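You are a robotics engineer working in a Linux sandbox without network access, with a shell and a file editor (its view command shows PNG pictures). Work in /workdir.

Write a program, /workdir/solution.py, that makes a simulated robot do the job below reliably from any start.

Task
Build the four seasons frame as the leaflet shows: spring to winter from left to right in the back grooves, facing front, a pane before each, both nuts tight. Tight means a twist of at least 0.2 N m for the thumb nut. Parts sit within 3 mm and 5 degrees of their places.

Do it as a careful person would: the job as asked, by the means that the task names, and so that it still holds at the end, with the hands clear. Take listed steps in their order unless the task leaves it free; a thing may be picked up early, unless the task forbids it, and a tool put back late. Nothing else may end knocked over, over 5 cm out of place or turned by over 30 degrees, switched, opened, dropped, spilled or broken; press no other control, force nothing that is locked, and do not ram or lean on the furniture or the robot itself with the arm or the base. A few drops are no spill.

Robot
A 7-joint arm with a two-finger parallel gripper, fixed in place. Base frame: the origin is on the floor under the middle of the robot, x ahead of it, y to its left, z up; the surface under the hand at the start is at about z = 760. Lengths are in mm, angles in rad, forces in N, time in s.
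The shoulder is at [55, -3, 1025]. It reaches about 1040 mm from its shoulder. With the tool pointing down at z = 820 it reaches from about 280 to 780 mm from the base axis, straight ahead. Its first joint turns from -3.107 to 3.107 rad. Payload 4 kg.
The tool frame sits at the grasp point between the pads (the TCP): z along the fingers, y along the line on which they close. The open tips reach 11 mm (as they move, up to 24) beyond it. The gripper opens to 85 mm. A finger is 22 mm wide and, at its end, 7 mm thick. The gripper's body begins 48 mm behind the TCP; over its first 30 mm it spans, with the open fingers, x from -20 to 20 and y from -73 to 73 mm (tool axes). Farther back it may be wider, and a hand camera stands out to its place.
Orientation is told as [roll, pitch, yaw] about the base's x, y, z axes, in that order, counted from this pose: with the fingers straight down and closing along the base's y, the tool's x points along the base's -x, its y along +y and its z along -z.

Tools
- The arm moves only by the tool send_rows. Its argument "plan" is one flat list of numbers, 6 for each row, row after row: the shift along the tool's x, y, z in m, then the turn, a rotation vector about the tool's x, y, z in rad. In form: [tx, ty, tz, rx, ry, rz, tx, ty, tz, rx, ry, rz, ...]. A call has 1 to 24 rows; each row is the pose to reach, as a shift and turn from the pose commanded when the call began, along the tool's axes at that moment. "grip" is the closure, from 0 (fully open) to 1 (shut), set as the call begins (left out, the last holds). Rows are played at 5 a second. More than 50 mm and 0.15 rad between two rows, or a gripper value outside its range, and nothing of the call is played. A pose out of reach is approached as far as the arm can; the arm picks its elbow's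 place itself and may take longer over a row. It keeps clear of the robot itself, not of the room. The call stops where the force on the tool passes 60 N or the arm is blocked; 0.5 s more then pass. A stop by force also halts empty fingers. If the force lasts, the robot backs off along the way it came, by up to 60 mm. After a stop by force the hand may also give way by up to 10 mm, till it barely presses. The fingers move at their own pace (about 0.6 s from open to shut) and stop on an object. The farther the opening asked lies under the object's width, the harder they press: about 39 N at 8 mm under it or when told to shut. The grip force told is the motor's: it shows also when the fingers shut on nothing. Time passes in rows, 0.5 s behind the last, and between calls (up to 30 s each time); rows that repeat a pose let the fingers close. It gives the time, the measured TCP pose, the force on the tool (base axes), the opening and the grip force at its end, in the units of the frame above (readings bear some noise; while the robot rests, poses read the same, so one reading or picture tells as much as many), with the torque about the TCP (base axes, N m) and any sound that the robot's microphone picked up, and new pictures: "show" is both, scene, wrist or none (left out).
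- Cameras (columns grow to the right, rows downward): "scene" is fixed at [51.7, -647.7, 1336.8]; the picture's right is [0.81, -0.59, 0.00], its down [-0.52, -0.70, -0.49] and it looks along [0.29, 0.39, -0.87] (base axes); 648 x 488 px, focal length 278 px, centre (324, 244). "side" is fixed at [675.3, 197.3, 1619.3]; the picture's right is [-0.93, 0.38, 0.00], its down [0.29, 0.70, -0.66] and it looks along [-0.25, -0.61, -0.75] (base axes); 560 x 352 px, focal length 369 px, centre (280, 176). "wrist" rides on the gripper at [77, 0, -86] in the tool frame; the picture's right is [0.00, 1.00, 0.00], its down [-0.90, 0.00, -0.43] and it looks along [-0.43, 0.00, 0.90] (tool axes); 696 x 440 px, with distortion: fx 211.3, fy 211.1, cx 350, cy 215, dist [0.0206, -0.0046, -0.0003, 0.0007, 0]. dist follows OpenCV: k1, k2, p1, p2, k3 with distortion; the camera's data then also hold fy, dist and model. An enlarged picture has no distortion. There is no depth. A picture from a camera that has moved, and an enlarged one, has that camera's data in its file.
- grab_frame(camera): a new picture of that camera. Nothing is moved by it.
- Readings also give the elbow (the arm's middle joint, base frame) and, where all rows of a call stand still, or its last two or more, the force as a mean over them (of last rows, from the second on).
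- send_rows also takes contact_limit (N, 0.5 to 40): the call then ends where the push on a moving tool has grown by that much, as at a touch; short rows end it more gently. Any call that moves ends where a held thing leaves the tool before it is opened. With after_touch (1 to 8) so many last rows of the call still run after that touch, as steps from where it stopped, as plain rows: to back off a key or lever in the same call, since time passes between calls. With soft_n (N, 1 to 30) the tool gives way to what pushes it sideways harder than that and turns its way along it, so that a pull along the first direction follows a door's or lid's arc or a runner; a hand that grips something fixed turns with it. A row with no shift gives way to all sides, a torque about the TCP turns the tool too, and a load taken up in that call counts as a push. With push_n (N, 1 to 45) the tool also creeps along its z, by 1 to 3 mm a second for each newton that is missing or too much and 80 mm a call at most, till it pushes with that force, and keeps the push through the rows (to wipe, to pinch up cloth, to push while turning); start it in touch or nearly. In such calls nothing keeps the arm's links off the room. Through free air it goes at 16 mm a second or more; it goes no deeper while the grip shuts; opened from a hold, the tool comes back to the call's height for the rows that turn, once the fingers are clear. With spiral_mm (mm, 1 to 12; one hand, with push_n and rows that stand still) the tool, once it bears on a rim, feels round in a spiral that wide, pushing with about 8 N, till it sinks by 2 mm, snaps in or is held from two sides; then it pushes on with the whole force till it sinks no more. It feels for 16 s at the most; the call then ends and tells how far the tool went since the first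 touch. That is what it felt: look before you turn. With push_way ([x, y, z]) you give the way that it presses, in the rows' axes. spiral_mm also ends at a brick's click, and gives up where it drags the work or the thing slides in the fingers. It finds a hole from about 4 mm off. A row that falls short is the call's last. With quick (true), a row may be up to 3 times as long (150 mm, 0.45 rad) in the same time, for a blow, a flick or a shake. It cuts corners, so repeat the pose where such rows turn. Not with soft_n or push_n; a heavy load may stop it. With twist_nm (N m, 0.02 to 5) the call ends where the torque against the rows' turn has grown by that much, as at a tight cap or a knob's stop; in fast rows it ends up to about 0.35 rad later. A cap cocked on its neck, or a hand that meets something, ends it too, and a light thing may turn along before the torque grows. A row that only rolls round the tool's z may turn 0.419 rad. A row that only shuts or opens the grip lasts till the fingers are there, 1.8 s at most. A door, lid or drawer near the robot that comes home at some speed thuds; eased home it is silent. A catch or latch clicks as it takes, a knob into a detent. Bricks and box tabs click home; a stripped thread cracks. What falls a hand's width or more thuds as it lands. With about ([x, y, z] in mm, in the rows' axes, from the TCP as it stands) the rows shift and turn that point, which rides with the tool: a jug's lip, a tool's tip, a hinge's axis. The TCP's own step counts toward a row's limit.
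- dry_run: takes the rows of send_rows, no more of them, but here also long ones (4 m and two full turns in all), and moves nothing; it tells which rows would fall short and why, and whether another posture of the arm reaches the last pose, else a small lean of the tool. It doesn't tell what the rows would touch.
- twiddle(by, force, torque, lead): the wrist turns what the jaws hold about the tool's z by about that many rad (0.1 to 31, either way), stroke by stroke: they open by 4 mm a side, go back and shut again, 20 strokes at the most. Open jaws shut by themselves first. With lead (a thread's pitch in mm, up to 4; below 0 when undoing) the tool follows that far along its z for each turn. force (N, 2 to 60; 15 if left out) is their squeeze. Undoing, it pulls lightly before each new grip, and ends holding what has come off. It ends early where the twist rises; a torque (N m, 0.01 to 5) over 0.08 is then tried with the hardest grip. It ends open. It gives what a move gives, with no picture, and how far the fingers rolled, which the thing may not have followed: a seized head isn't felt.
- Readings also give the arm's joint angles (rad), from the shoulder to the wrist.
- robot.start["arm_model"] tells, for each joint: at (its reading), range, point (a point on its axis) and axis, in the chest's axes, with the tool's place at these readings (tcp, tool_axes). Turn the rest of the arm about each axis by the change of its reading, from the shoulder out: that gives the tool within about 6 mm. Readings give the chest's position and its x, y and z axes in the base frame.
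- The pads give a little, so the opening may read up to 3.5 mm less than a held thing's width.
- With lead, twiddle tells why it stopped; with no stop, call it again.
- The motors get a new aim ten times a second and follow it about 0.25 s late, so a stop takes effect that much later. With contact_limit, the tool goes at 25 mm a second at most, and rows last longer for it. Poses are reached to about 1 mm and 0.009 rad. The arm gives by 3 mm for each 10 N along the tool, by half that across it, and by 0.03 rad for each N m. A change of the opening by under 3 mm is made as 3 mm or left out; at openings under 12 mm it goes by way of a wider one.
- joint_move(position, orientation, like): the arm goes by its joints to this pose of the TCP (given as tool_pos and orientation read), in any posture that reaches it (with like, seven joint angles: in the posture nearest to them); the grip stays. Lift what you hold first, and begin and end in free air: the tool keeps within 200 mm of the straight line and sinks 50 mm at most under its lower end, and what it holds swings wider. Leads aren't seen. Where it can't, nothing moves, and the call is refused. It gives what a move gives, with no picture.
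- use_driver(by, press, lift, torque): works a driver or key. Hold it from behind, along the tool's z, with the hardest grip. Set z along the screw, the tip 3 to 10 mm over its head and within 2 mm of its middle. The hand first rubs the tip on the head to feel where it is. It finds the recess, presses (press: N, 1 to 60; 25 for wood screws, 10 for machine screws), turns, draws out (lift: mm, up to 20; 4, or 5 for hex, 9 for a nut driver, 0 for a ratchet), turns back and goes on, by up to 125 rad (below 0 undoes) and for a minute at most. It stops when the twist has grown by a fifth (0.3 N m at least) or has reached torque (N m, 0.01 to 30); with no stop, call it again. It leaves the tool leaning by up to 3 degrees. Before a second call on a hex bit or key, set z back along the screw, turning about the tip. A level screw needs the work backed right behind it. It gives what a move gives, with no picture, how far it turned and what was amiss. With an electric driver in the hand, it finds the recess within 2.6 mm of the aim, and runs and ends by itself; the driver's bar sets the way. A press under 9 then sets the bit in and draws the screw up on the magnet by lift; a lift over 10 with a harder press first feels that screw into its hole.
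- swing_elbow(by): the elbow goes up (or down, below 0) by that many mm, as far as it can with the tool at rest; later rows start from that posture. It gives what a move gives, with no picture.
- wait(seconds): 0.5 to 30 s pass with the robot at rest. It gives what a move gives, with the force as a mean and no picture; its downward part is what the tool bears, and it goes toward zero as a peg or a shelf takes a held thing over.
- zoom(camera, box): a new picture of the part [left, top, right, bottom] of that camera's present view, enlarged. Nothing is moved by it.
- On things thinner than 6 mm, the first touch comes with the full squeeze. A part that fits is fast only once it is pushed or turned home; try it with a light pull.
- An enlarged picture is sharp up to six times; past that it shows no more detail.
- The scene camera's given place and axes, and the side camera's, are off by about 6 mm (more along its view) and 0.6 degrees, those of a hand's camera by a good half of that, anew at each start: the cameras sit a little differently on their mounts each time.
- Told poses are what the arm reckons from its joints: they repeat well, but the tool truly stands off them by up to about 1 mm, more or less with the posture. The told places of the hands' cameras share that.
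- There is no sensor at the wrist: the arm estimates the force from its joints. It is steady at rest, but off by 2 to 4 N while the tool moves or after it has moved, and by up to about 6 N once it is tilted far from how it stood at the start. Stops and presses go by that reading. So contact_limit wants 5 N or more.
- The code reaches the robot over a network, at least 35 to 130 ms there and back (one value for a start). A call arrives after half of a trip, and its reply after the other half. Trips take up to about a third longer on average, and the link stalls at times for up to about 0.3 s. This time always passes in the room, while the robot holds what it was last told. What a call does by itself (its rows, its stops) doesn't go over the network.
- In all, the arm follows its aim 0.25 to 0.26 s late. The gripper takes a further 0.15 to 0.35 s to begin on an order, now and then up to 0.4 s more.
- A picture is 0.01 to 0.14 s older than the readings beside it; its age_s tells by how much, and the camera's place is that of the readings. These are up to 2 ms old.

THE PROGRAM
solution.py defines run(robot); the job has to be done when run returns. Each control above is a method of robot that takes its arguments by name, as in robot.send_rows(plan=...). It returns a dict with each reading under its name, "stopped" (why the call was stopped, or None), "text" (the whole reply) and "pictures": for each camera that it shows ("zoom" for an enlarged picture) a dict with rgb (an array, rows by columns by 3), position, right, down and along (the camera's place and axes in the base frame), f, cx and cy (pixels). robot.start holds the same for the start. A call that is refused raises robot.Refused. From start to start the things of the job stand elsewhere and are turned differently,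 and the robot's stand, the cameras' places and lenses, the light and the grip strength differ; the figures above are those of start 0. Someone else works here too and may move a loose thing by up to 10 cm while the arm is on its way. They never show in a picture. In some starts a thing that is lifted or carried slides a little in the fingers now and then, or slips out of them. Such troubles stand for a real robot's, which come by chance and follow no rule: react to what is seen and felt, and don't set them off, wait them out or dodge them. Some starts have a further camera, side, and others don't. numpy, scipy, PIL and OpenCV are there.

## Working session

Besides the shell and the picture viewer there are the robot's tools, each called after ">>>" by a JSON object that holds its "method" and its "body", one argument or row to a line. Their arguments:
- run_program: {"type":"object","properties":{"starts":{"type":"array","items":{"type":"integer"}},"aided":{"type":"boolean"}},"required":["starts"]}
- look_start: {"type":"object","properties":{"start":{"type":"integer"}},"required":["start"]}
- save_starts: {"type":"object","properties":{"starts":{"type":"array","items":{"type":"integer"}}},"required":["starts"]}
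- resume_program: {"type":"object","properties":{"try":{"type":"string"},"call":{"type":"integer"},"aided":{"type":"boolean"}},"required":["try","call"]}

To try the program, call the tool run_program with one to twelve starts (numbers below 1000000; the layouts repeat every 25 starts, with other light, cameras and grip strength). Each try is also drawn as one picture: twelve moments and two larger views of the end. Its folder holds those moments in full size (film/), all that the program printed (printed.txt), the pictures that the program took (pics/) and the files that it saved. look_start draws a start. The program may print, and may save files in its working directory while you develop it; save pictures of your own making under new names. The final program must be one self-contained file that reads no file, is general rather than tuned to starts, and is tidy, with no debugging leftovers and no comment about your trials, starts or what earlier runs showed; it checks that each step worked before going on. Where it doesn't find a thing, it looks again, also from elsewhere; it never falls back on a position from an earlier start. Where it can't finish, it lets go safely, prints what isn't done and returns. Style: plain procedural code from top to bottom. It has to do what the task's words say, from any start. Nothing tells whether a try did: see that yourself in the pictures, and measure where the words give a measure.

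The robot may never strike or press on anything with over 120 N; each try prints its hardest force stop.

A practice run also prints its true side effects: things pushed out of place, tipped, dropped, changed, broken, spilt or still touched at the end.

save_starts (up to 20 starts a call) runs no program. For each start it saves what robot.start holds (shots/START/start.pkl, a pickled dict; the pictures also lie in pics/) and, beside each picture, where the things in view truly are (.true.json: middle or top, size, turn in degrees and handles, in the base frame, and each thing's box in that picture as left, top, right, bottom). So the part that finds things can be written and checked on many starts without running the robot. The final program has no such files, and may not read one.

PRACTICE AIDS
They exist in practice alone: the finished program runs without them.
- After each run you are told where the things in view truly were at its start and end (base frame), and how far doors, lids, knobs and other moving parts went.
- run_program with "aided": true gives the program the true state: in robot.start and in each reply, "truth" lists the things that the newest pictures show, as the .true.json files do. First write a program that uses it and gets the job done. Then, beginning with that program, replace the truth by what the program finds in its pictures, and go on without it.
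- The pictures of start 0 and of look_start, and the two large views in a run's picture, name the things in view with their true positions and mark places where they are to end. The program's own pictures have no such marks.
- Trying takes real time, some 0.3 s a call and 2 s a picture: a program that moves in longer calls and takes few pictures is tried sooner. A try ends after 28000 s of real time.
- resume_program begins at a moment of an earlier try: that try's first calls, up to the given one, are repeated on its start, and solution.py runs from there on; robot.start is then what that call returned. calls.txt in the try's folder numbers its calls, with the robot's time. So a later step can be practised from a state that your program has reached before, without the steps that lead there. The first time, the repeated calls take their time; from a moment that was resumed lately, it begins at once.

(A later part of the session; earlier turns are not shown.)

```bash
cd /workdir && cat dev/p0_head.py dev/p4_take.py
```

```text
"""Builds the four seasons frame: posts, pictures, panes, top rail and thumb nuts.

Lengths are in mm and angles in rad. Poses are 4 x 4 matrices in the robot's base frame.
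"""
from itertools import permutations, product

import cv2
import numpy as np
from numpy.linalg import inv
from scipy.ndimage import gaussian_filter1d, grey_dilation
from scipy.optimize import least_squares, linear_sum_assignment
from scipy.spatial.distance import cdist
from scipy.spatial.transform import Rotation

# The kit's measures. Heights on the frame count from the top face of its base.
TABLE_Z = 760.0
BASE_HEIGHT = 20.0
BASE_HALF_WIDTH = 33.9
PITCH = 63.4
MORTISES = (-PITCH, 0.0, PITCH)
BAYS = (-1.5 * PITCH, -0.5 * PITCH, 0.5 * PITCH, 1.5 * PITCH)
GROOVE_Y = 4.8
POST_TOP = 88.0
POST_LENGTH = 102.0
TENON = 14.0
STUD_X = 128.7
STUD_TOP = 108.0
PLATE_WIDTH, PLATE_HEIGHT = 56.0, 86.0
RAIL_LENGTH, RAIL_WIDTH, RAIL_HEIGHT = 280.0, 28.0, 10.0
NUT_RADIUS, NUT_HEIGHT, WHEEL_HEIGHT = 12.75, 13.0, 9.0
NUT_TOP = POST_TOP + RAIL_HEIGHT + NUT_HEIGHT
THREAD_PITCH = 1.0
NUT_GRIP = 8.5
RUN_DOWN_TORQUE, FINAL_TORQUE = 0.3, 0.45
# Where the fingertips usually grip each part, and its width there.
USUAL_GRIPS = {"post": ((0, 0, POST_LENGTH - 32), 14), "picture": ((0, 0, PLATE_HEIGHT - 33), 3),
               "pane": ((0, 0, PLATE_HEIGHT - 30), 3), "rail": ((38, 0, -3), RAIL_WIDTH)}
BOARD_HEIGHT = 8.0
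HOLDER_HEIGHT = 16.0
CARRY_Z = TABLE_Z + 150
# The colour of each picture's tree, as a share of its white border's.
SEASONS = {"spring": (0.86, 0.56, 0.70), "summer": (0.40, 0.58, 0.34),
           "autumn": (0.75, 0.42, 0.22), "winter": (0.47, 0.51, 0.63)}

# The robot.
TOOL_DOWN = np.diag([-1.0, 1.0, -1.0])
UPPER_ARM, FOREARM, WRIST_TO_TCP = 420.8, 314.4, 310.0
NEAR_REACH, EASY_REACH, FULL_REACH = 290.0, 716.0, 724.0
WRIST_LIMITS, STRAIGHT_WRIST_LIMITS = (2.2, 1.9, 2.95), (1.1, 0.4, 1.6)
PLAY, APPROACH, STEEPEST = 12.0, 45.0, 1.1
HAND_MARKS = np.array([(0.0, 0, 20), (0, 0, -30)])


class Setback(Exception):
    """A step did not work out as planned."""




# ---------------------------------------------------------------- gripping, carrying and setting down

def grasp_costs(job, tools, width, boxes, reach=EASY_REACH):
    """How awkward it is to close or open the fingers on a width at each tool pose; infinite if it can't be done."""
    tools = np.asarray(tools)
    costs = np.full(len(tools), np.inf)
    able = np.flatnonzero(-tools[:, 2, 2] > np.cos(STEEPEST))
    able = able[workable(job, tools[able], reach) & workable(job, raised(tools[able], 20), reach)
                & workable(job, within_reach(job, raised(tools[able], 130)))] if len(able) else able
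    able = able[hand_gaps(tools[able], width, boxes).min(1) > -1.6]
    tools = tools[able]
    backs = [tools @ pose((0, 0, -back)) for back in np.linspace(3, APPROACH, 4)]
    gaps = np.min([hand_gaps(way, width + PLAY, boxes) for way in backs + [raised(backs[-1], 40)]]
                  + [hand_gaps(raised(tools, height), width, boxes) for height in (20, 55)], axis=0)
    behind_work = carried(inv(job["base"]) @ tools, hand_balls(width)[:, :3])[..., 1].max(1) - 170
    cost = (0.2 * np.sum(np.maximum(4 - gaps, 0) ** 2, axis=1) + 0.3 * np.maximum(behind_work, 0)
            + 8 * np.arccos(np.clip(-tools[:, 2, 2], -1, 1)) ** 2)
    costs[able] = np.where(gaps.min(1) > 0.5, cost, np.inf)
    return costs


def grasps_from_above(point, azimuth):
    """Tool poses with the shut fingertips at a point, the most upright first."""
    return [tool_pose(point, azimuth, pitch) @ pose((0, 0, -fingertip(0)))
            for pitch in np.radians(sorted(range(-32, 33, 2), key=abs))]


def usual_grasp(job, part, frame):
    """The tool pose on a standing part from which it can go straight into the frame, or None."""
    if lean(frame) > 0.15:
        return None
    point, width = USUAL_GRIPS[part["name"]]
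    azimuth = heading(frame) + np.pi * (abs(wrap(heading(frame) - bearing(frame))) > 2.5)
    for lift, reach in product((0, 4.5), (EASY_REACH, FULL_REACH)):
        tools = [raised(t, lift + 6 * abs(t[2, 0])) for t in grasps_from_above(apply(frame, point), azimuth)]
        for tool, cost in zip(tools, grasp_costs(job, tools, width, known_boxes(job), reach)):
            if np.isfinite(cost):
                return tool
    return None


def take(job, part, frame, grasp, width):
    """Grips a part that lies at frame and lifts it a little; one that stands askew is first eased upright."""
    part["tried"].append(grasp)
    travel(job, within_reach(job, grasp @ pose((0, 0, -APPROACH))), grip=closure(width + PLAY))
    follow(job, [grasp, grasp], 10, contact_limit=15)
    if np.linalg.norm(difference(grasp, job["tool"])[:3]) > 3.5 or abs(set_opening(job, 0) - width) > 2.2:
        trace(job, 'missed', inv(grasp) @ job["tool"])
        raise Setback("the fingers did not get round a %s" % part["name"])
    held = inv(job["tool"]) @ frame
    trace(job, 'gripped', held)
    across = held[:3, np.argmax(np.abs(held[1, :3]))]
    pads = pose((0, 0, fingertip(width) - 10))
    held = pads @ pose(axes=rot(np.cross(across * np.sign(across[1]), (0, 1, 0)))) @ inv(pads) @ held
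    held[1, 3] -= apply(held, part["model"]["bulk"].mean(1))[1]
    job.update({"held": held, "hold width": job["width"]})
    part["tried"].clear()
    if 0.03 < lean(frame) < 0.15 and part["name"] != "rail":
        follow(job, [levelled(frame, frame[2, 3]) @ inv(frame) @ job["aim"]] * 3)
    follow(job, [raised(job["aim"], 20)], 8)


def view_held(job, part):
    return in_hand(job, look(job, corners(part["model"], job["tool"] @ job["held"]), 15))


def measure_held(job, part, rest, slack):
    """Finds how a part sits in the fingers: its height by a touch with the part at rest, its lean from two pictures.

    slack tells how far, in mm, the part may have moved sideways between the fingers.
    """
    hover = raised(rest, 22) @ inv(job["held"])
    travel(job, hover)
    views = [view_held(job, part)]
    glide(job, [raised(hover, -8)], 10)
    if not touch(job, 26):
        raise Setback("a %s is not in the fingers as it was" % part["name"])
    frame = job["tool"] @ job["held"]
    debug('touch', round(rest[2, 3] - frame[2, 3], 2))
    job["held"] = inv(job["tool"]) @ raised(frame, rest[2, 3] - frame[2, 3])
    glide(job, [raised(rest, 14) @ inv(job["held"])], 10)
    views.append(view_held(job, part))
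    across, upward = np.abs(job["held"][1, :3]), np.abs(rest[2, :3])
    spread = np.r_[0.4 * across + 0.15 * upward + slack * np.maximum(1 - across - upward, 0),
                   0.006 + 0.014 * slack * across]
    job["held"] = fit(views, part["model"], job["held"], spread)["frame"]
    debug('truth', truth_in(job, part, job['tool'] @ job["held"]))
    return job["held"]


def sight_under_hand(job, part, name, points):
    """Measures the base or a board anew around some of its points, past the part in the fingers."""
    view = look(job, apply(job[name], points), 5)
    if not sight_assembly(job, name, [view], (1, 1, 0.3, 0.001, 0.001, 0.002),
                          placed_boxes(part["model"], job["tool"] @ job["held"])):
        raise gone(job, name)
    return job[name]


def height_over(job, held, frame):
    return (inv(frame) @ job["tool"] @ held)[2, 3]


def enter_corner_first(job, held, mouth, corner, play, tilt, press):
    """Dips a leading corner into an opening, slides it against the opening's side and sets the part upright.

    Tells whether the part has entered.
    """
    corner, tilt = np.array(corner, float), np.array(tilt)
    side = np.sign(corner)

    def tool_for(outward, depth, share):
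        axes = rot(share * tilt)
        spot = corner + side * outward - (0, 0, depth)
        return mouth @ pose(spot - axes @ corner, axes) @ inv(held)

    glide(job, [tool_for(play - 1.8, -9, 1)], 20)
    align(job, tool_for(play - 1.8, -3, 1), apply(held, corner))
    trace(job, 'aligned', inv(mouth) @ job["tool"] @ held @ pose(corner))
    follow(job, [tool_for(play - 1.8, press, 1)], 2)
    trace(job, 'dipped', inv(mouth) @ job["tool"] @ held @ pose(corner))
    follow(job, [tool_for(play + 2.2, press, 1)], 1)
    trace(job, 'slid', inv(mouth) @ job["tool"] @ held @ pose(corner))
    follow(job, [tool_for(play + 1.5, press + 0.5, 0.5), tool_for(play + 0.5, press + 1.5, 0.2),
                 tool_for(0, press + 3, 0)], 4)
    trace(job, 'upright', inv(mouth) @ job["tool"] @ held @ pose(corner))
    return height_over(job, held, mouth) < -press - 0.5


def free_table(job):
    """The middle of the free strip of table in front of the base."""
    return job["base"] @ pose((0, -100, -BASE_HEIGHT))


def half_inserted(job, part):
    """The pose of a plate that is deep enough in its grooves to be let go."""
    return raised(job["base"] @ part["seat"], POST_TOP - 28)


def resting_places(job, part, frame):
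    """Poses in which a part can be let go, each with a cost for the work that then remains.

    A post is stood on its tenon, and the rail is put on its rests. A plate goes into its grooves, or across the tops
    of two posts, where the hand has room to take it by its end. Failing that, a part is laid on the free table.
    Places that would leave it much as it is at frame are left out.
    """
    shape, name, base, strip = part["model"], part["name"], job["base"], free_table(job)
    middle, twins = shape["bulk"].mean(1), shape["twins"]

    def laid(cost, place, *turns):
        axes = np.linalg.multi_dot([np.eye(3)] * 2 + [rot(turn) for turn in turns])
        rests = [place @ pose(axes=axes) @ pose(-middle) @ twin for twin in twins]
        return [(cost, raised(rest, place[2, 3] - corners(shape, rest)[:, 2].min())) for rest in rests]

    about_y, about_z = np.eye(3)[1:] * np.pi / 2
    if name == "rail":
        rests = laid(0, job["post board"] @ part["place"])
        rests += [rest for place, slant in product((strip, job["post board"] @ part["place"]), (-0.9, 0.9))
                  for rest in laid(80, place, (slant, 0, 0))]
    elif name == "post":
        rests = [(0, strip @ pose((x, 15, 0), rot_z(k * np.pi / 6))) for x in (-80, 0, 80) for k in range(12)]
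        rests += laid(80, strip, about_y) + laid(80, strip, about_y, about_z)
    else:
        extras = (0, 30) if name == "picture" else (0, 0, 0, 0)
        x, turn = (BAYS[2], -0.3) if (inv(base) @ job["plate board"])[0, 3] < 0 else (BAYS[1], np.pi + 0.3)
        rests = laid(50, base @ pose((x, 0, POST_TOP), rot_z(turn)), about_y, about_z)[:len(extras)]
        rests += [rest for slant, spin in product((-0.55, 0.55), (0, 1))
                  for rest in laid(120, strip, (0, slant, 0), about_z, spin * about_y)]
        rests = [(cost + extras[1] * (rest[2, 1] > 0), rest) for cost, rest in rests]
        rests += [(extra, half_inserted(job, part) @ twin) for extra, twin in zip(extras, twins)]

    def alike(rest):
        shift = base[:3, :3].T @ (apply(rest, middle) - apply(frame, middle))
        return np.all(np.abs(shift) < (90, 15, 8)) and (name != "post" or rest[:3, 2] @ frame[:3, 2] > 0.95)

    return [(cost, rest) for cost, rest in rests if cost < 50 or not alike(rest)]


def best_rests(job, part, frame, grips, width):
    """For each grip (a tool pose in the part's frame), the cost of the best resting place, and that place."""
    extras, rests = (np.array(column) for column in zip(*resting_places(job, part, frame)))
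    tools = np.concatenate([rest @ grips for rest in rests])
    costs = grasp_costs(job, tools, width, known_boxes(job)).reshape(len(rests), -1) + extras[:, None]
    return costs.min(0), rests[costs.argmin(0)]


def plan_regrasp(job, part, frame):
    """The best way to take a part as it lies and to set it down more handily: (grasp, width, rest), or None."""
    shape = part["model"]
    best_cost, best = np.inf, None
    for axis, width, points, least in shape["grips"]:
        grips, costs = [], []
        for side, angle, point, depth in product((1, -1), np.radians(range(0, 360, 15)), points, (0, 1.2, 5, 11)):
            across = side * np.eye(3)[axis]
            along = rot(angle * across) @ np.eye(3)[axis - 1]
            grips.append(pose(point + (least + depth - fingertip(width)) * along,
                              np.c_[np.cross(across, along), across, along]))
            costs.append(-0.5 * depth)
        grips = np.array(grips)
        costs = np.where(hand_gaps(grips, width, shape["boxes"]).min(1) > -0.6, costs, np.inf)
        costs += grasp_costs(job, frame @ grips, width, known_boxes(job))
        for tool in part["tried"]:
            costs += 50 * np.exp(-np.linalg.norm(carried(frame @ grips, HAND_MARKS) - apply(tool, HAND_MARKS),
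                                                 axis=2).max(1) / 15)
        able = np.flatnonzero(np.isfinite(costs))
        if len(able):
            more, rests = best_rests(job, part, frame, grips[able], width)
            index = np.argmin(costs[able] + more)
            debug('plan', width, len(able), round(costs[able[index]], 1), round(more[index], 1))
            if costs[able[index]] + more[index] < best_cost:
                best_cost, best = costs[able[index]] + more[index], (frame @ grips[able[index]], width, rests[index])
    return best


def lower(job, rest, height):
    """Lowers the held part from a height over rest until it bears on something, and takes the weight off again."""
    glide(job, [raised(rest, height) @ inv(job["held"])], 15)
    if touch(job, height + 6):
        follow(job, [raised(job["aim"], job["tool"][2, 3] - job["aim"][2, 3] + 0.3)] * 2)
    trace(job, 'down', inv(rest) @ job["tool"] @ job["held"])


def draw_back(job):
    """Draws the open hand back along its fingers, and up."""
    back = job["aim"] @ pose((0, 0, -APPROACH))
    follow(job, [back], 15)
    follow(job, [clear_above(job, back)])


def set_down(job, part, rest):
    """Carries the held part to a resting place, lets go of it there and draws the hand back."""
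    for twin in part["model"]["twins"]:
        if part["model"] is PLATE and np.allclose(half_inserted(job, part) @ twin, rest):
            insert_plate(job, part, twin, 3.0)
            return
    measure_held(job, part, rest, 2.5)
    lower(job, rest, 4)
    release(job, job["width"] + PLAY)
    part["set down"] = True
    draw_back(job)


def drag_moves(job, part, frame):
    """The level moves that are open to a part, those that bring it to the freest table first."""
    shape, boxes = part["model"], known_boxes(job)
    points, thin = apply(frame, bulk_points(shape)), frame[:3, np.argmin(np.ptp(shape["bulk"], axis=1))]
    moves = []
    for angle, length in product(np.arange(12) * np.pi / 6, (30, 60, 100)):
        way = rot_z(heading(job["base"]) + angle)[:, 0]
        swept = points + np.arange(5, length + 1, 2.5)[:, None, None] * way
        if box_gaps(swept + (0, 0, 1), boxes).min() > -0.5:
            ends = swept[-1] * (1, 1, 0) + (0, 0, TABLE_Z)
            room = sum(min(box_gaps(ends + (0, 0, height), boxes[1:]).min(), enough)
                       for height, enough in ((3, 15), (14, 25), (75, 60)))
            astray = max(abs(apply(inv(job["base"]), ends.mean(0))[1] - 10) - 112, 0)
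            topples = 30 * abs(thin @ way) + 10 * (part["name"] == "picture") * (thin @ way)
            repeats = sum(max(way @ earlier, 0) ** 4 for earlier in part["dragged"])
            moves.append((room + topples - 0.1 * length - 3 * astray - 10 * repeats, length * way))
    return [move for _, move in sorted(moves, key=lambda m: -m[0])]


def plan_drag(job, part, frame):
    """Where the shut fingers can press on a part, and the level move that they can then make."""
    middle, half = part["model"]["bulk"].mean(1), np.ptp(part["model"]["bulk"], axis=1) / 2
    up = np.argmax(np.abs(frame[2, :3]))
    offsets = [np.insert(pair, up, np.sign(frame[2, up])) * half for pair in product((0, -0.7, 0.7), repeat=2)]
    choices = list(product(offsets, np.radians(range(-150, 151, 30)), (0, -0.3, 0.3, 0.6)))
    tools = np.array([tool_pose(apply(frame, middle + offset), bearing(frame) + turn, pitch)
                      @ pose((11 * np.sign(pitch), 0, -fingertip(0))) for offset, turn, pitch in choices])
    awkward = np.array([0.1 * np.linalg.norm(offset) + 0.2 * abs(turn) + 8 * abs(pitch) for offset, turn, pitch in choices])
    for move in drag_moves(job, part, frame):
        ways = [pose(share * move) @ tools for share in (0, 0.3, 0.6, 1)] + [raised(tools, 40)]
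        room = np.min([hand_gaps(way, 0, known_boxes(job)).min(1) for way in ways], axis=0)
        able = np.all([workable(job, way) for way in ways], axis=0) & (room > 1.5)
        if able.any():
            return tools[np.argmin(np.where(able, awkward - np.minimum(room, 6), np.inf))], move
    raise Setback("a %s lies where the hand can't get at it" % part["name"])


def drag(job, part, frame):
    """Presses the shut fingers on a part that can't be gripped as it is, and slides or topples it."""
    tool, move = plan_drag(job, part, frame)
    debug('drag', (inv(job['base']) @ tool)[:3, 2:].T.round(1).tolist(), (job['base'][:3, :3].T @ move).round())
    part["dragged"].append(move / np.linalg.norm(move))
    part["tried"].clear()
    travel(job, raised(tool, 12), grip=1.0)
    if touch(job, 22):
        trace(job, 'pressed', inv(tool) @ job["tool"])
        follow(job, [pose(move) @ job["aim"]], 4, contact_limit=20)
        trace(job, 'dragged', inv(tool) @ job["tool"])
        part["last seen"] = pose(move) @ frame


def make_handy(job, part, frame):
    """Brings a part that has fallen or is hard to reach a step nearer to its usual grip."""
    plan = plan_regrasp(job, part, frame) if len(part["tried"]) < 4 else None
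    if plan is None:
        drag(job, part, frame)
        return
    grasp, width, rest = plan
    debug('regrasp', width, 'tool z', (inv(job['base']) @ grasp)[:3, 2].round(2), 'rest', (inv(job['base']) @ rest)[:3, 2:].T.round(1).tolist(), (inv(job['base']) @ rest @ inv(frame) @ grasp)[:3, 2].round(2))
    take(job, part, frame, grasp, width)
    set_down(job, part, rest)


def nut_boxes(spots):
    return [box for spot in spots for box in placed_boxes(NUT, pose(spot + (0, 0, 8)))]


def lay_nut_flat(job, spots):
    """Sets the held nut down, as nearly upright as the hand can turn it, on a part of the post board free of spots."""
    held = job["held"]
    pitch = np.clip(np.arctan2(held[0, 2], -held[2, 2]), -0.3, STEEPEST - 0.02)
    tools, crowding = [], []
    for y, turn in product((-10, -50, 30), np.radians(sorted(range(-120, 121, 30), key=abs))):
        place = job["post board"] @ pose((-5, y, 1.2))
        tool = tool_pose(place[:3, 3], bearing(place) + turn, pitch) @ pose(-nut_middle(held))
        tools.append(raised(tool, place[2, 3] - lowest_point(job, tool)))
        crowding.append(sum(max(60 - np.linalg.norm((place[:3, 3] - spot)[:2]), 0) for spot in spots))
    tool = tools[np.argmin(grasp_costs(job, tools, 2 * NUT_RADIUS, known_boxes(job) + nut_boxes(spots)) + crowding)]
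    travel(job, raised(tool, 18))
    follow(job, [tool, tool], 3, contact_limit=8)
    release(job, 40)
    draw_back(job)


def put_away(job, part, plainly):
    """Sets down the held part: in a handy place if there is one, else as it hangs onto the free table."""
    if part["name"] == "nut":
        lay_nut_flat(job, [])
        return
    frame = job["tool"] @ job["held"]
    costs, rests = best_rests(job, part, frame, inv(job["held"])[None], job["hold width"])
    if np.isfinite(costs[0]) and not plainly:
        set_down(job, part, rests[0])
        return
    points = np.r_[corners(part["model"], frame), apply(job["tool"], hand_balls(job["width"])[:6, :3])]
    rest = pose(free_table(job)[:3, 3] - (*points[:, :2].mean(0), points[:, 2].min())) @ frame
    travel(job, within_reach(job, raised(rest, 40) @ inv(job["held"])))
    lower(job, rest, 18)
    release(job, job["width"] + PLAY)
    draw_back(job)


def let_go(job):
    """After a setback: sets down what the fingers still hold and brings the hand clear."""
    for attempt in range(4):
        try:
            job["aim"] = job["tool"]
            if job["held"] is not None:
                put_away(job, job["part"], attempt > 0)
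            else:
                set_opening(job, job["width"] + PLAY)
                draw_back(job)
            return
        except (Setback, job["robot"].Refused) as trouble:
            print("Setback while letting go:", trouble)
```

```bash
cd /workdir && cat dev/p5_job.py dev/x_nut.py
```

```text
# ---------------------------------------------------------------- fitting the parts into the frame

def sight_base(job, part, x):
    return sight_under_hand(job, part, "base", [(x + dx, y, z) for dx in (-70, 70) for y in (-34, 34) for z in (0, 60)])


def insert_post(job, part):
    x = part["seat"][0, 3]
    sy = 1 if x >= 0 else -1
    for sx in (1, -1, 1, -1):
        held = measure_held(job, part, job["base"] @ pose((x, 21, 0)) @ QUARTER_TURN, 2.5)
        mouth = sight_base(job, part, x) @ pose((x, 0, 0)) @ QUARTER_TURN
        if enter_corner_first(job, held, mouth, (8 * sx, 3 * sy, 0), 0.35, (-0.21 * sy, 0.09 * sx, 0), 2.6):
            follow(job, [raised(job["aim"], -TENON)], 2, contact_limit=12)
            trace(job, 'home', inv(mouth) @ job["tool"] @ held)
            if height_over(job, held, mouth) < 1.5 - TENON:
                release(job, 28)
                part["set down"] = True
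                glide(job, [raised(job["tool"], 70)])
                return
    raise Setback("a post did not go into its mortise")


def insert_plate(job, part, twin, slack):
    """Slides a picture or a pane, turned as twin says, down its grooves as far as the hand has room, and lets go."""
    x, y = part["seat"][:2, 3]
    inward, opening = -np.sign(x), job["hold width"] + PLAY
    for side, slack in ((-inward, slack), (inward, slack), (-inward, 3.0), (inward, 3.0)):
        held = measure_held(job, part, job["base"] @ pose((x + inward * PITCH / 2, 0, POST_TOP)) @ twin, slack) @ twin
        base = sight_base(job, part, x)
        mouth = base @ pose((x, y, POST_TOP))
        if enter_corner_first(job, held, mouth, (side * PLATE_WIDTH / 2, 0, 0), 0.7, (0, side * 0.14, 0), 4.0):
            tools = [raised(job["tool"], -depth) for depth in np.arange(height_over(job, held, base) + 3)]
            gaps = hand_gaps(tools, opening, placed_boxes(assembly(job, "base"), base)).min(1)
            sink = np.sum(np.minimum.accumulate(gaps) > 2.5)
            start = job["tool"][2, 3]
            follow(job, [raised(job["aim"], -sink)], 5, contact_limit=10)
            trace(job, 'home', inv(base @ part["seat"]) @ job["tool"] @ held)
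            if start - job["tool"][2, 3] > sink - 5:
                release(job, opening + 1)
                part.update({"last seen": base @ part["seat"] @ twin, "set down": True})
                draw_back(job)
                return
    raise Setback("a %s did not go into its grooves" % part["name"])


def lay_rail(job, part):
    for _ in range(4):
        hover = raised(job["base"], STUD_TOP + 16) @ inv(job["held"])
        travel(job, hover)
        view = look(job, apply(job["tool"] @ job["held"], [(x, y, 10) for x in (50, 142) for y in (-20, 20)]))
        held = job["held"] = fit([in_hand(job, view)], RAIL, job["held"], (3, 0.4, 2, 0.006, 0.02, 0.008))["frame"]
        debug('truth', truth_in(job, part, job['tool'] @ held))
        base = sight_base(job, part, 75)
        align(job, raised(base, STUD_TOP + 3) @ inv(held), held[:3, 3])
        trace(job, 'aligned', inv(base) @ job["tool"] @ held)
        follow(job, [raised(job["aim"], POST_TOP - STUD_TOP - 6)], 1.5, contact_limit=8)
        trace(job, 'home', inv(base) @ job["tool"] @ held)
        if height_over(job, held, base) < POST_TOP + 5:
            release(job, 46)
            part["set down"] = True
            glide(job, [raised(job["tool"], 50), camera_pose(job, apply(base, (30, -90, 330)), heading(base))])
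            return
    raise Setback("the rail did not go onto the studs")


def at_seat(job, part, frame):
    """Whether a part with this pose is in its seat."""
    twins = part["model"]["twins"][:{"picture": 1, "post": 2}.get(part["name"], 4)]
    misses = [difference(job["base"] @ part["seat"], frame @ twin) for twin in twins]
    return any(np.abs(miss[:3]).max() < 2.4 and np.abs(miss[3:]).max() < 0.06 for miss in misses)


def looks_seated(job, part):
    """Looks at a part's seat from where the hand is, and tells whether the part is in it."""
    frame = job["base"] @ part["seat"]
    view = look(job, corners(part["model"], frame))
    boxes = known_boxes(job, part)
    found = fit([view], part["model"], frame, (1, 1, 0.6 if part["name"] == "rail" else 3, 0.01, 0.01, 0.01), boxes)
    debug('seated', difference(frame, found["frame"]).round(3), truth_in(job, part, frame), likeness(part, [view], frame, boxes) if part["name"] == "picture" else '')
    if part["name"] == "picture" and likeness(part, [view], frame, boxes) < 0.5:
        return False
    return found["quality"] > 0.35 and at_seat(job, part, found["frame"])


def fit_part(job, part):
    """One attempt at a post, picture, pane or the rail, wherever it is. Tells whether it is now in its seat."""
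    if part["seat"] is None:
        read_seasons(job)
    frame = sight_stored(job, part) if part["state"] == "stored" else find_loose(job, part)
    for other in [part] if part["name"] == "picture" else job["parts"]:
        if other["name"] == part["name"] and other["state"] != "built" and at_seat(job, other, frame):
            part["seat"], other["seat"] = other["seat"], part["seat"]
            return True
    if part["name"] != "picture" and abs(wrap(heading(frame) - bearing(frame))) > 2.5:
        frame = frame @ part["model"]["twins"][1]
    grasp = usual_grasp(job, part, frame) if len(part["tried"]) < 2 else None
    if grasp is None:
        make_handy(job, part, frame)
        return False
    take(job, part, frame, grasp, USUAL_GRIPS[part["name"]][1])
    if part["name"] == "post":
        insert_post(job, part)
    elif part["name"] == "rail":
        lay_rail(job, part)
    else:
        insert_plate(job, part, np.eye(4), 0.6)
        travel(job, camera_pose(job, apply(job["base"], (part["seat"][0, 3] + 30, -90, 250)), heading(job["base"])))
    return looks_seated(job, part)


# ---------------------------------------------------------------- the thumb nuts

def nut_grasp(job, nut, spots):
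    """The tool pose on a nut's wheel that leaves the hand the most room.

    A nut that leans is taken so that it can be tipped upright; for one on its head, the hand leans the other way first.
    """
    point = apply(nut, (0, 0, -WHEEL_HEIGHT / 2)) + (0, 0, WHEEL_HEIGHT / 2 - NUT_GRIP)
    turns, wanted = np.radians(sorted(range(-160, 161, 10), key=abs)), -np.clip(lean(nut) - 1.05, 0, 0.75)
    if 0.3 < lean(nut) < 2.8:
        turns = [np.clip(wrap(np.arctan2(nut[1, 2], nut[0, 2]) - bearing(nut)), -2.85, 2.85)]
    tools, penalties = [], []
    for turn, pitch in product(turns, np.radians(range(-44, 33, 2))):
        off_centre = 8 * np.sign(pitch) * (lean(nut) > 2.8)
        tool = tool_pose(point, bearing(nut) + turn, pitch) @ pose((off_centre, 0, -fingertip(0)))
        tips = apply(tool, [(x, 0, fingertip(2 * NUT_RADIUS)) for x in (-11, 11)])
        tools.append(raised(tool, max(corners(NUT, nut)[:, 2].min() + 1 - tips[:, 2].min(), 0)))
        penalties.append(10 * abs(pitch - wanted) + 0.1 * abs(turn))
    tools = np.array(tools)
    room = hand_gaps(raised(tools, 4), 2 * NUT_RADIUS + PLAY, known_boxes(job) + nut_boxes(spots)).min(1)
    return tools[np.argmax(np.minimum(room, 4.5) - penalties - 100 * ~workable(job, raised(tools, 10)))]


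def take_nut(job):
    """Grips a loose nut squarely by its wheel."""
    opening = 2 * NUT_RADIUS + PLAY
    for _ in range(6):
        nut, spots = find_nut(job)
        debug('nut', 'lean %.0f' % np.degrees(lean(nut)), nut_middle(nut).round(1), truth_in(job, job['part'], nut))
        grasp = nut_grasp(job, nut, spots)
        back = within_reach(job, grasp @ pose((0, 0, -30)))
        travel(job, back, grip=closure(opening))
        view = look(job, around(nut_middle(nut), 25))
        if fit([view], NUT, nut, (1, 1, 0.5, 0.01, 0.01, 0))["quality"] < 0.3:
            continue
        if (not follow(job, [grasp @ pose((0, 0, -12)), grasp, grasp], 10, contact_limit=10)
                or abs(set_opening(job, 0) - 2 * NUT_RADIUS) > 2.5):
            raise Setback("the fingers did not get round a thumb nut")
        held = inv(job["tool"]) @ nut
        trace(job, 'gripped', held)
        job.update({"held": held, "hold width": 2 * NUT_RADIUS - 2})
        glide(job, [raised(job["aim"], 15)], 10)
        if -held[2, 2] > np.cos(0.05):
            job["held"] = pose((held[0, 3], 0, held[2, 3]), np.diag([1.0, -1, -1]))
            return
        lay_nut_flat(job, spots)
    raise Setback("a thumb nut could not be gripped")


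def stud_top(job, part):
    return job["base"] @ pose((part["seat"][0, 3], 0, STUD_TOP))


def set_nut_on_stud(job, part):
    for _ in range(5):
        hover = raised(stud_top(job, part), NUT_HEIGHT + 32) @ inv(job["held"])
        travel(job, hover)
        view = look(job, around(apply(job["tool"] @ job["held"], (0, 0, 0)), 20))
        held = job["held"] = fit([in_hand(job, view)], NUT, job["held"], (2, 0.5, 1.2, 0.01, 0.05, 0))["frame"]
        sight_base(job, part, part["seat"][0, 3] - 20)
        stud = stud_top(job, part)
        align(job, raised(stud, NUT_HEIGHT + 4) @ inv(held), held[:3, 3])
        trace(job, 'aligned', inv(stud) @ job['tool'] @ held)
        touch(job, 14)
        trace(job, 'touched', inv(stud) @ job['tool'] @ held)
        if height_over(job, held, stud) > NUT_HEIGHT - 2:
            follow(job, [job["aim"]] * 2, push_n=8, spiral_mm=2.5)
            job["aim"] = job["tool"]
            trace(job, 'felt', inv(stud) @ job['tool'] @ held)
        if height_over(job, held, stud) < NUT_HEIGHT - 2:
            job["held"] = None
            return
    raise Setback("a thumb nut did not go onto its stud")


def twiddle(job, angle, torque, **options):
    """Turns the nut between the fingers down its thread. Tells whether the twist rose before the angle was done."""
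    reply = note(job, job["robot"].twiddle(by=angle, lead=THREAD_PITCH, torque=torque, **options))
    job["aim"] = job["tool"]
    return "twist" in str(reply["stopped"])


def over_stud(job, part, height):
    """The tool pose that grips a nut whose top is this high above its stud's top."""
    stud = stud_top(job, part)
    return tool_pose(apply(stud, (0, 0, height + fingertip(2 * NUT_RADIUS) - NUT_GRIP)), heading(stud))


def nut_height(job, part):
    """Looks at a stud from above. Tells how far its nut's top lies over its own, or None if it has no nut."""
    stud = stud_top(job, part)
    travel(job, over_stud(job, part, NUT_HEIGHT + 22), grip=closure(44))
    found = fit([look(job, around(stud[:3, 3], 28))], NUT, raised(stud, 7), (0.5, 0.5, 4, 0.005, 0.005, 0))
    debug('nut height', found["frame"][2, 3] - stud[2, 3])
    return found["frame"][2, 3] - stud[2, 3] if found["quality"] > 0.35 else None


def screw_down(job, part, stopped):
    """Turns the nut on a stud down until it bears on the rail, then tightens it. Tells whether that worked."""
    for _ in range(8):
        height = nut_height(job, part)
        if height is None:
            return False
        glide(job, [over_stud(job, part, height + 8)], 15, grip=closure(36))
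        align(job, over_stud(job, part, height), (0, 0, fingertip(2 * NUT_RADIUS)))
        if stopped and height < NUT_TOP - STUD_TOP + 2.2:
            debug('before', truth_nut(job, stud_top(job, part)))
            twiddle(job, 1.0, FINAL_TORQUE, force=60)
            debug('after', truth_nut(job, stud_top(job, part)))
            glide(job, [raised(job["aim"], 50)], grip=closure(44))
            return True
        stopped = twiddle(job, 31.0, RUN_DOWN_TORQUE)
    return False


def fit_nut(job, part):
    """One attempt at a thumb nut. Tells whether it is now tight."""
    if part["state"] == "stored" or nut_height(job, part) is None:
        take_nut(job)
        part["state"] = "loose"
        set_nut_on_stud(job, part)
        twiddle(job, 6.0, RUN_DOWN_TORQUE)
    return screw_down(job, part, False)


# ---------------------------------------------------------------- the whole job

def find_work(job):
    """Finds the base and the boards, and calibrates the hand's camera on the base."""
    for _ in range(3):
        try:
            job["missing"] = list(ASSEMBLIES)
            survey(job)
            if job["base"][:2, 1] @ job["base"][:2, 3] < 0:
                job["base"] = turned_round(job["base"])
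            calibrate(job)
            debug('calib', difference(np.eye(4), job["correction"]).round(4), job["base"][:3, 3], np.degrees(heading(job["base"])))
            return
        except Setback as trouble:
            print("Setback:", trouble)
    raise Setback("the kit was not found")


def install(job, part):
    """Works at one part until it is in its place, starting afresh from what is seen after each setback."""
    job["part"] = part
    for _ in range(18):
        try:
            if job["missing"]:
                survey(job)
            if fit_nut(job, part) if part["name"] == "nut" else fit_part(job, part):
                part["state"] = "built"
                checkpoint(job)
                return
        except (Setback, job["robot"].Refused) as trouble:
            print("Setback:", trouble)
            let_go(job)
        checkpoint(job)
    raise Setback("a %s could not be fitted" % part["name"])


def build(job):
    """Fits all parts in order, then tightens the first nut once more, since the second has drawn the rail down."""
    for part in job["parts"]:
        if part["state"] != "built":
            install(job, part)
    job["parts"][-2]["state"] = "loose"
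    install(job, job["parts"][-2])


def run(robot):
    start = robot.start
    job = {"robot": robot, "parts": kit_parts(), "held": None, "correction": np.eye(4),
           "lens": start["pictures"]["wrist"],
           "shoulder": np.add(start["arm_model"]["point"][1], start["chest position"])}
    note(job, start)
    job["aim"] = job["tool"]
    job["mount"] = inv(job["tool"]) @ picture_frame(job["lens"])
    try:
        find_work(job)
        checkpoint(job)
        build(job)
        print("The frame is built and both nuts are tight.")
    except (Setback, robot.Refused) as trouble:
        print("Stopped:", trouble)
        let_go(job)
        print("Not done:", ", ".join(p["name"] for p in job["parts"] if p["state"] != "built"))


def build(job):
    rng = np.random.default_rng(int(abs(job['correction'][0, 3]) * 1e6) % 100000)
    for k in (0, 1, 2, 11):
        install(job, job['parts'][k])
    part = job['part'] = job['parts'][12]
    for k in range(12):
        if job['reply']['time'] > 520: break
        try:
            take_nut(job)
            T = [t for t in job['robot'].grab_frame(camera='wrist').get('truth') or [] if t['name'] == 'thumb nut']
            t = min(T, key=lambda t: np.linalg.norm(np.array(t['centre']) - job['tool'][:3, 3]))
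            print('! holds a nut, tilt', t['tilt'], 't', job['reply']['time'])
            spot = apply(job['base'], (rng.uniform(100, 230), rng.uniform(-50, 60), 0))
            goal = clear_above(job, pose(spot, job['aim'][:3, :3]))
            travel(job, raised(goal, -rng.uniform(0, 15)))
            job['held'] = None
            job['robot'].send_rows(plan=np.ravel([[0.004 * k, 0.002 * k, 0, 0, 0, 0] for k in range(1, 5)]).tolist(), grip=closure(40))
            set_opening(job, 40); job['aim'] = job['tool']
        except (Setback, job['robot'].Refused) as trouble:
            print('Setback:', trouble)
            if 'not found' in str(trouble): break
            let_go(job)
        checkpoint(job)
```

```bash
cd /workdir && cat dev/p2_motion.py
```

```text
# ---------------------------------------------------------------- moving and looking
# "job" is one dict that holds the robot, its latest readings and all that has been found.

def note(job, reply):
    """Keeps the readings of a reply, and makes sure that what the fingers held is still in them."""
    axes = Rotation.from_euler("xyz", reply["orientation"]).as_matrix() @ TOOL_DOWN
    job.update(tool=pose(reply["tool_pos"], axes), width=reply["width"], joints=reply["joint angles"])
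    if job["held"] is not None and (job["width"] < job["hold width"] - 2.2 or "left the tool" in str(reply["stopped"])):
        job["part"]["last seen"] = job["tool"] @ job["held"]
        job["held"] = None
        raise Setback("a %s slipped out of the fingers" % job["part"]["name"])
    return reply


def closure(width):
    """The grip value that opens the fingers to this width."""
    return float(np.clip(1 - width / 85.0, 0, 1))


def tool_pose(position, azimuth, pitch=0.0):
    """Fingers down, camera on the side of the azimuth; pitch swings the fingers to that side."""
    return pose(position, rot_z(azimuth + np.pi) @ TOOL_DOWN @ rot([0, pitch, 0]))


def raised(frame, height):
    return pose((0, 0, height)) @ frame


def wrap(angle):
    return (angle + np.pi) % (2 * np.pi) - np.pi


def bearing(frame):
    return np.arctan2(frame[1, 3], frame[0, 3])


def arm_span(job, tools):
    """The line from the shoulder to the wrist, for one tool pose or for many."""
    tools = np.asarray(tools)
    return tools[..., :3, 3] - WRIST_TO_TCP * tools[..., :3, 2] - job["shoulder"]


def postures(job, tools):
    """For each tool pose, the joint angles that reach it with the elbow straight up."""
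    arm = arm_span(job, tools)
    span, azimuth = np.linalg.norm(arm, axis=1), np.arctan2(arm[:, 1], arm[:, 0])
    elbow = np.arccos(np.clip((span ** 2 - UPPER_ARM ** 2 - FOREARM ** 2) / (2 * UPPER_ARM * FOREARM), -1, 1))
    shoulder = np.arccos(arm[:, 2] / span) - np.arctan2(FOREARM * np.sin(elbow), UPPER_ARM + FOREARM * np.cos(elbow))
    forearm = Rotation.from_euler("ZY", np.c_[azimuth, shoulder + elbow]).as_matrix()
    wrist = forearm.transpose(0, 2, 1) @ np.asarray(tools)[:, :3, :3]
    return np.c_[azimuth, shoulder, 0 * span, elbow, -np.arctan2(wrist[:, 1, 2], wrist[:, 0, 2]),
                 np.arccos(np.clip(wrist[:, 2, 2], -1, 1)), np.arctan2(wrist[:, 2, 1], wrist[:, 2, 0])]


def posture_pose(job, angles):
    """The tool pose that such joint angles give."""
    upper_arm = pose(job["shoulder"], rot_z(angles[0]) @ rot((0, angles[1], 0))) @ pose((0, 0, UPPER_ARM))
    forearm = upper_arm @ pose(axes=rot((0, angles[3], 0))) @ pose((0, 0, FOREARM))
    wrist = rot_z(-angles[4]) @ rot((0, angles[5], 0)) @ rot_z(np.pi - angles[6])
    return forearm @ pose(axes=wrist) @ pose((0, 0, WRIST_TO_TCP))


def workable(job, tools, reach=EASY_REACH):
    """Which tool poses the arm can take with ease."""
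    span, wrist = np.linalg.norm(arm_span(job, tools), axis=1), np.abs(postures(job, tools)[:, 4:])
    limits = np.where(wrist[:, 1:2] < STRAIGHT_WRIST_LIMITS[1], STRAIGHT_WRIST_LIMITS, WRIST_LIMITS)
    return (span > NEAR_REACH) & (span < reach) & np.all(wrist < limits, axis=1)


def within_reach(job, tools):
    """One tool pose or many, shifted toward or away from the robot as far as is needed to reach them."""
    arm = arm_span(job, tools)
    level = np.linalg.norm(arm[..., :2], axis=-1, keepdims=True)
    near, far = (np.sqrt(np.maximum(reach ** 2 - arm[..., 2:] ** 2, 0)) for reach in (NEAR_REACH + 1, EASY_REACH - 1))
    moved = np.array(tools, float)
    moved[..., :2, 3] += arm[..., :2] * (np.clip(level, near, far) / level - 1)
    return moved


def follow(job, poses, stride=40.0, **options):
    """Moves the tool along straight lines through the poses. Tells whether it got through."""
    path, start = [], job["aim"]
    for end in poses:
        step = difference(start, end)
        count = max(1, int(np.ceil(max(np.linalg.norm(step[:3]) / stride, np.linalg.norm(step[3:]) / 0.13))))
        path += [shifted(start, step * (k + 1) / count) for k in range(count)]
        start = end
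    for first in range(0, len(path), 24):
        rows = [difference(job["aim"], p) * (1e-3, 1e-3, 1e-3, 1, 1, 1) for p in path[first:first + 24]]
        reply = note(job, job["robot"].send_rows(plan=np.ravel(rows).tolist(), **options))
        job["aim"] = path[first:first + 24][-1]
        if reply["stopped"]:
            job["aim"] = job["tool"]
            return False
    return True


def glide(job, poses, stride=40.0, **options):
    """A move through free air, which ends at rest."""
    for way in (list(poses) + [poses[-1]], [poses[-1]] * 4):
        if not follow(job, way, stride, **options):
            raise Setback("the arm was stopped on its way")
        miss = difference(job["aim"], job["tool"])
        job["aim"] = shifted(job["aim"], 0.3 * miss)
        if np.linalg.norm(miss[:3]) < 6:
            return
        debug('short', miss.round(2), job['joints'])
    raise Setback("the arm did not reach its pose")


def lowest_point(job, tool):
    """The height of the lowest point of the hand and what it holds, at this tool pose."""
    balls = hand_balls(job["width"])
    lowest = np.min(apply(tool, balls[:, :3])[:, 2] - balls[:, 3])
    if job["held"] is not None:
        lowest = min(lowest, corners(job["part"]["model"], tool @ job["held"])[:, 2].min())
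    return lowest


def clear_above(job, tool):
    """The pose, raised until the hand and what it holds are above all things of the kit."""
    return within_reach(job, raised(tool, max(0, CARRY_Z - lowest_point(job, tool))))


def untwist(job):
    """Brings an arm whose joints have wandered back to its usual posture, high above the table."""
    tool = within_reach(job, raised(clear_above(job, job["aim"]), 60))
    glide(job, [clear_above(job, job["aim"]), tool])
    note(job, job["robot"].swing_elbow(by=300))
    debug('swung', job['joints'], job['reply']['time'])
    if abs(job["joints"][2]) < 0.6:
        return
    angles = Rotation.from_matrix(tool[:3, :3] @ TOOL_DOWN).as_euler("xyz")
    try:
        note(job, job["robot"].joint_move(position=tool[:3, 3].tolist(), orientation=angles.tolist(),
                                          like=postures(job, [tool])[0].tolist()))
    except job["robot"].Refused as refusal:
        print("The arm keeps its posture:", refusal)


def travel(job, goal, **options):
    """Up to a safe height, across on the way that the arm's joints take, and down to the goal."""
    if abs(job["joints"][2]) > 0.9:
        debug('untwist', job["joints"], job['reply']['time'])
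        untwist(job)
    start, end = clear_above(job, job["aim"]), clear_above(job, goal)
    first, last = postures(job, [start, end])
    first[6] = job["joints"][6] + wrap(first[6] - job["joints"][6])
    between = np.linspace(first, last, 2 + int(np.abs(last - first).max() / 0.5))[1:-1]
    glide(job, [start] + [clear_above(job, posture_pose(job, angles)) for angles in between] + [end, goal], **options)


def align(job, goal, point):
    """Brings a point that rides with the tool over the place that it has at the goal pose."""
    glide(job, [goal], 15)
    for _ in range(2):
        miss = apply(job["tool"], point) - apply(goal, point)
        if np.linalg.norm(miss[:2]) < 0.6:
            break
        job["aim"] = pose(miss) @ goal
        follow(job, [goal, goal])


def set_opening(job, width):
    """Opens or shuts the fingers where they are, and tells the opening that results."""
    note(job, job["robot"].send_rows(plan=[0.0] * 6, grip=closure(width)))
    return job["width"]


def release(job, width):
    """Lets go of what the fingers hold."""
    job["part"]["last seen"] = job["tool"] @ job["held"]
    job["held"] = None
    set_opening(job, width)


def touch(job, depth):
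    """Lowers the tool until what it holds bears on something. Tells whether it did within depth."""
    floor = job["aim"][2, 3] - depth
    while not follow(job, [raised(job["aim"], floor - job["aim"][2, 3])], 1.5, contact_limit=6):
        start = job["tool"][2, 3]
        follow(job, [raised(job["aim"], -2)] * 2)
        if job["tool"][2, 3] > start - 1.1:
            return True
    return False


def picture_frame(picture):
    axes = np.array([picture["right"], picture["down"], picture["along"]], float).T
    return pose(picture["position"], Rotation.from_matrix(axes).as_matrix())


def look(job, points=None, margin=12):
    """A view from the hand's camera, enlarged as far as it still shows these points."""
    lens = job["lens"]
    size = np.array(lens["rgb"].shape[1::-1], float)
    centre, half = size / 2, size / 2
    if points is not None:
        eye = {"frame": job["tool"] @ job["mount"] @ job["correction"], "f": lens["f"],
               "centre": np.array([lens["cx"], lens["cy"]])}
        pixels = np.clip(project(eye, points), 0, size)
        low, high = pixels.min(0) - margin, pixels.max(0) + margin
        half = size / 2 * np.clip(np.max((high - low) / size), 1 / 6, 1)
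        centre = np.clip((low + high) / 2, half, size - half)
    box = np.r_[centre - half, centre + half].tolist()
    picture = job["robot"].zoom(camera="wrist", box=box)["pictures"]["zoom"]
    return make_view(picture, picture_frame(picture) @ job["correction"], hand_boxes(job["tool"], job["width"]))


def in_hand(job, view):
    """The view with all its poses counted from the tool."""
    back = inv(job["tool"])
    return dict(view, frame=back @ view["frame"], boxes=[(back @ f, limits) for f, limits in view["boxes"]])


def corners(part, frame):
    return apply(frame, part["edges"].reshape(-1, 3))


def camera_pose(job, eye, azimuth, pitch=0.0):
    """The tool pose that puts the hand's camera at eye, or nearer to the robot if that is too far."""
    tool = tool_pose(eye, azimuth, pitch)
    tool[:3, 3] -= tool[:3, :3] @ job["mount"][:3, 3]
    return within_reach(job, tool)


def look_around(job, points, offsets, height, pitch):
    """Views of some points from above, from eyes that are offset from their middle (outward, leftward)."""
    middle = np.mean(points, axis=0)
    azimuth = np.arctan2(middle[1], middle[0])
    views = []
    for outward, leftward in offsets:
        eye = np.r_[middle[:2], TABLE_Z] + rot_z(azimuth) @ (outward, leftward, height)
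        travel(job, camera_pose(job, eye, azimuth, pitch), grip=0.0)
        views.append(look(job, points))
    return views
```

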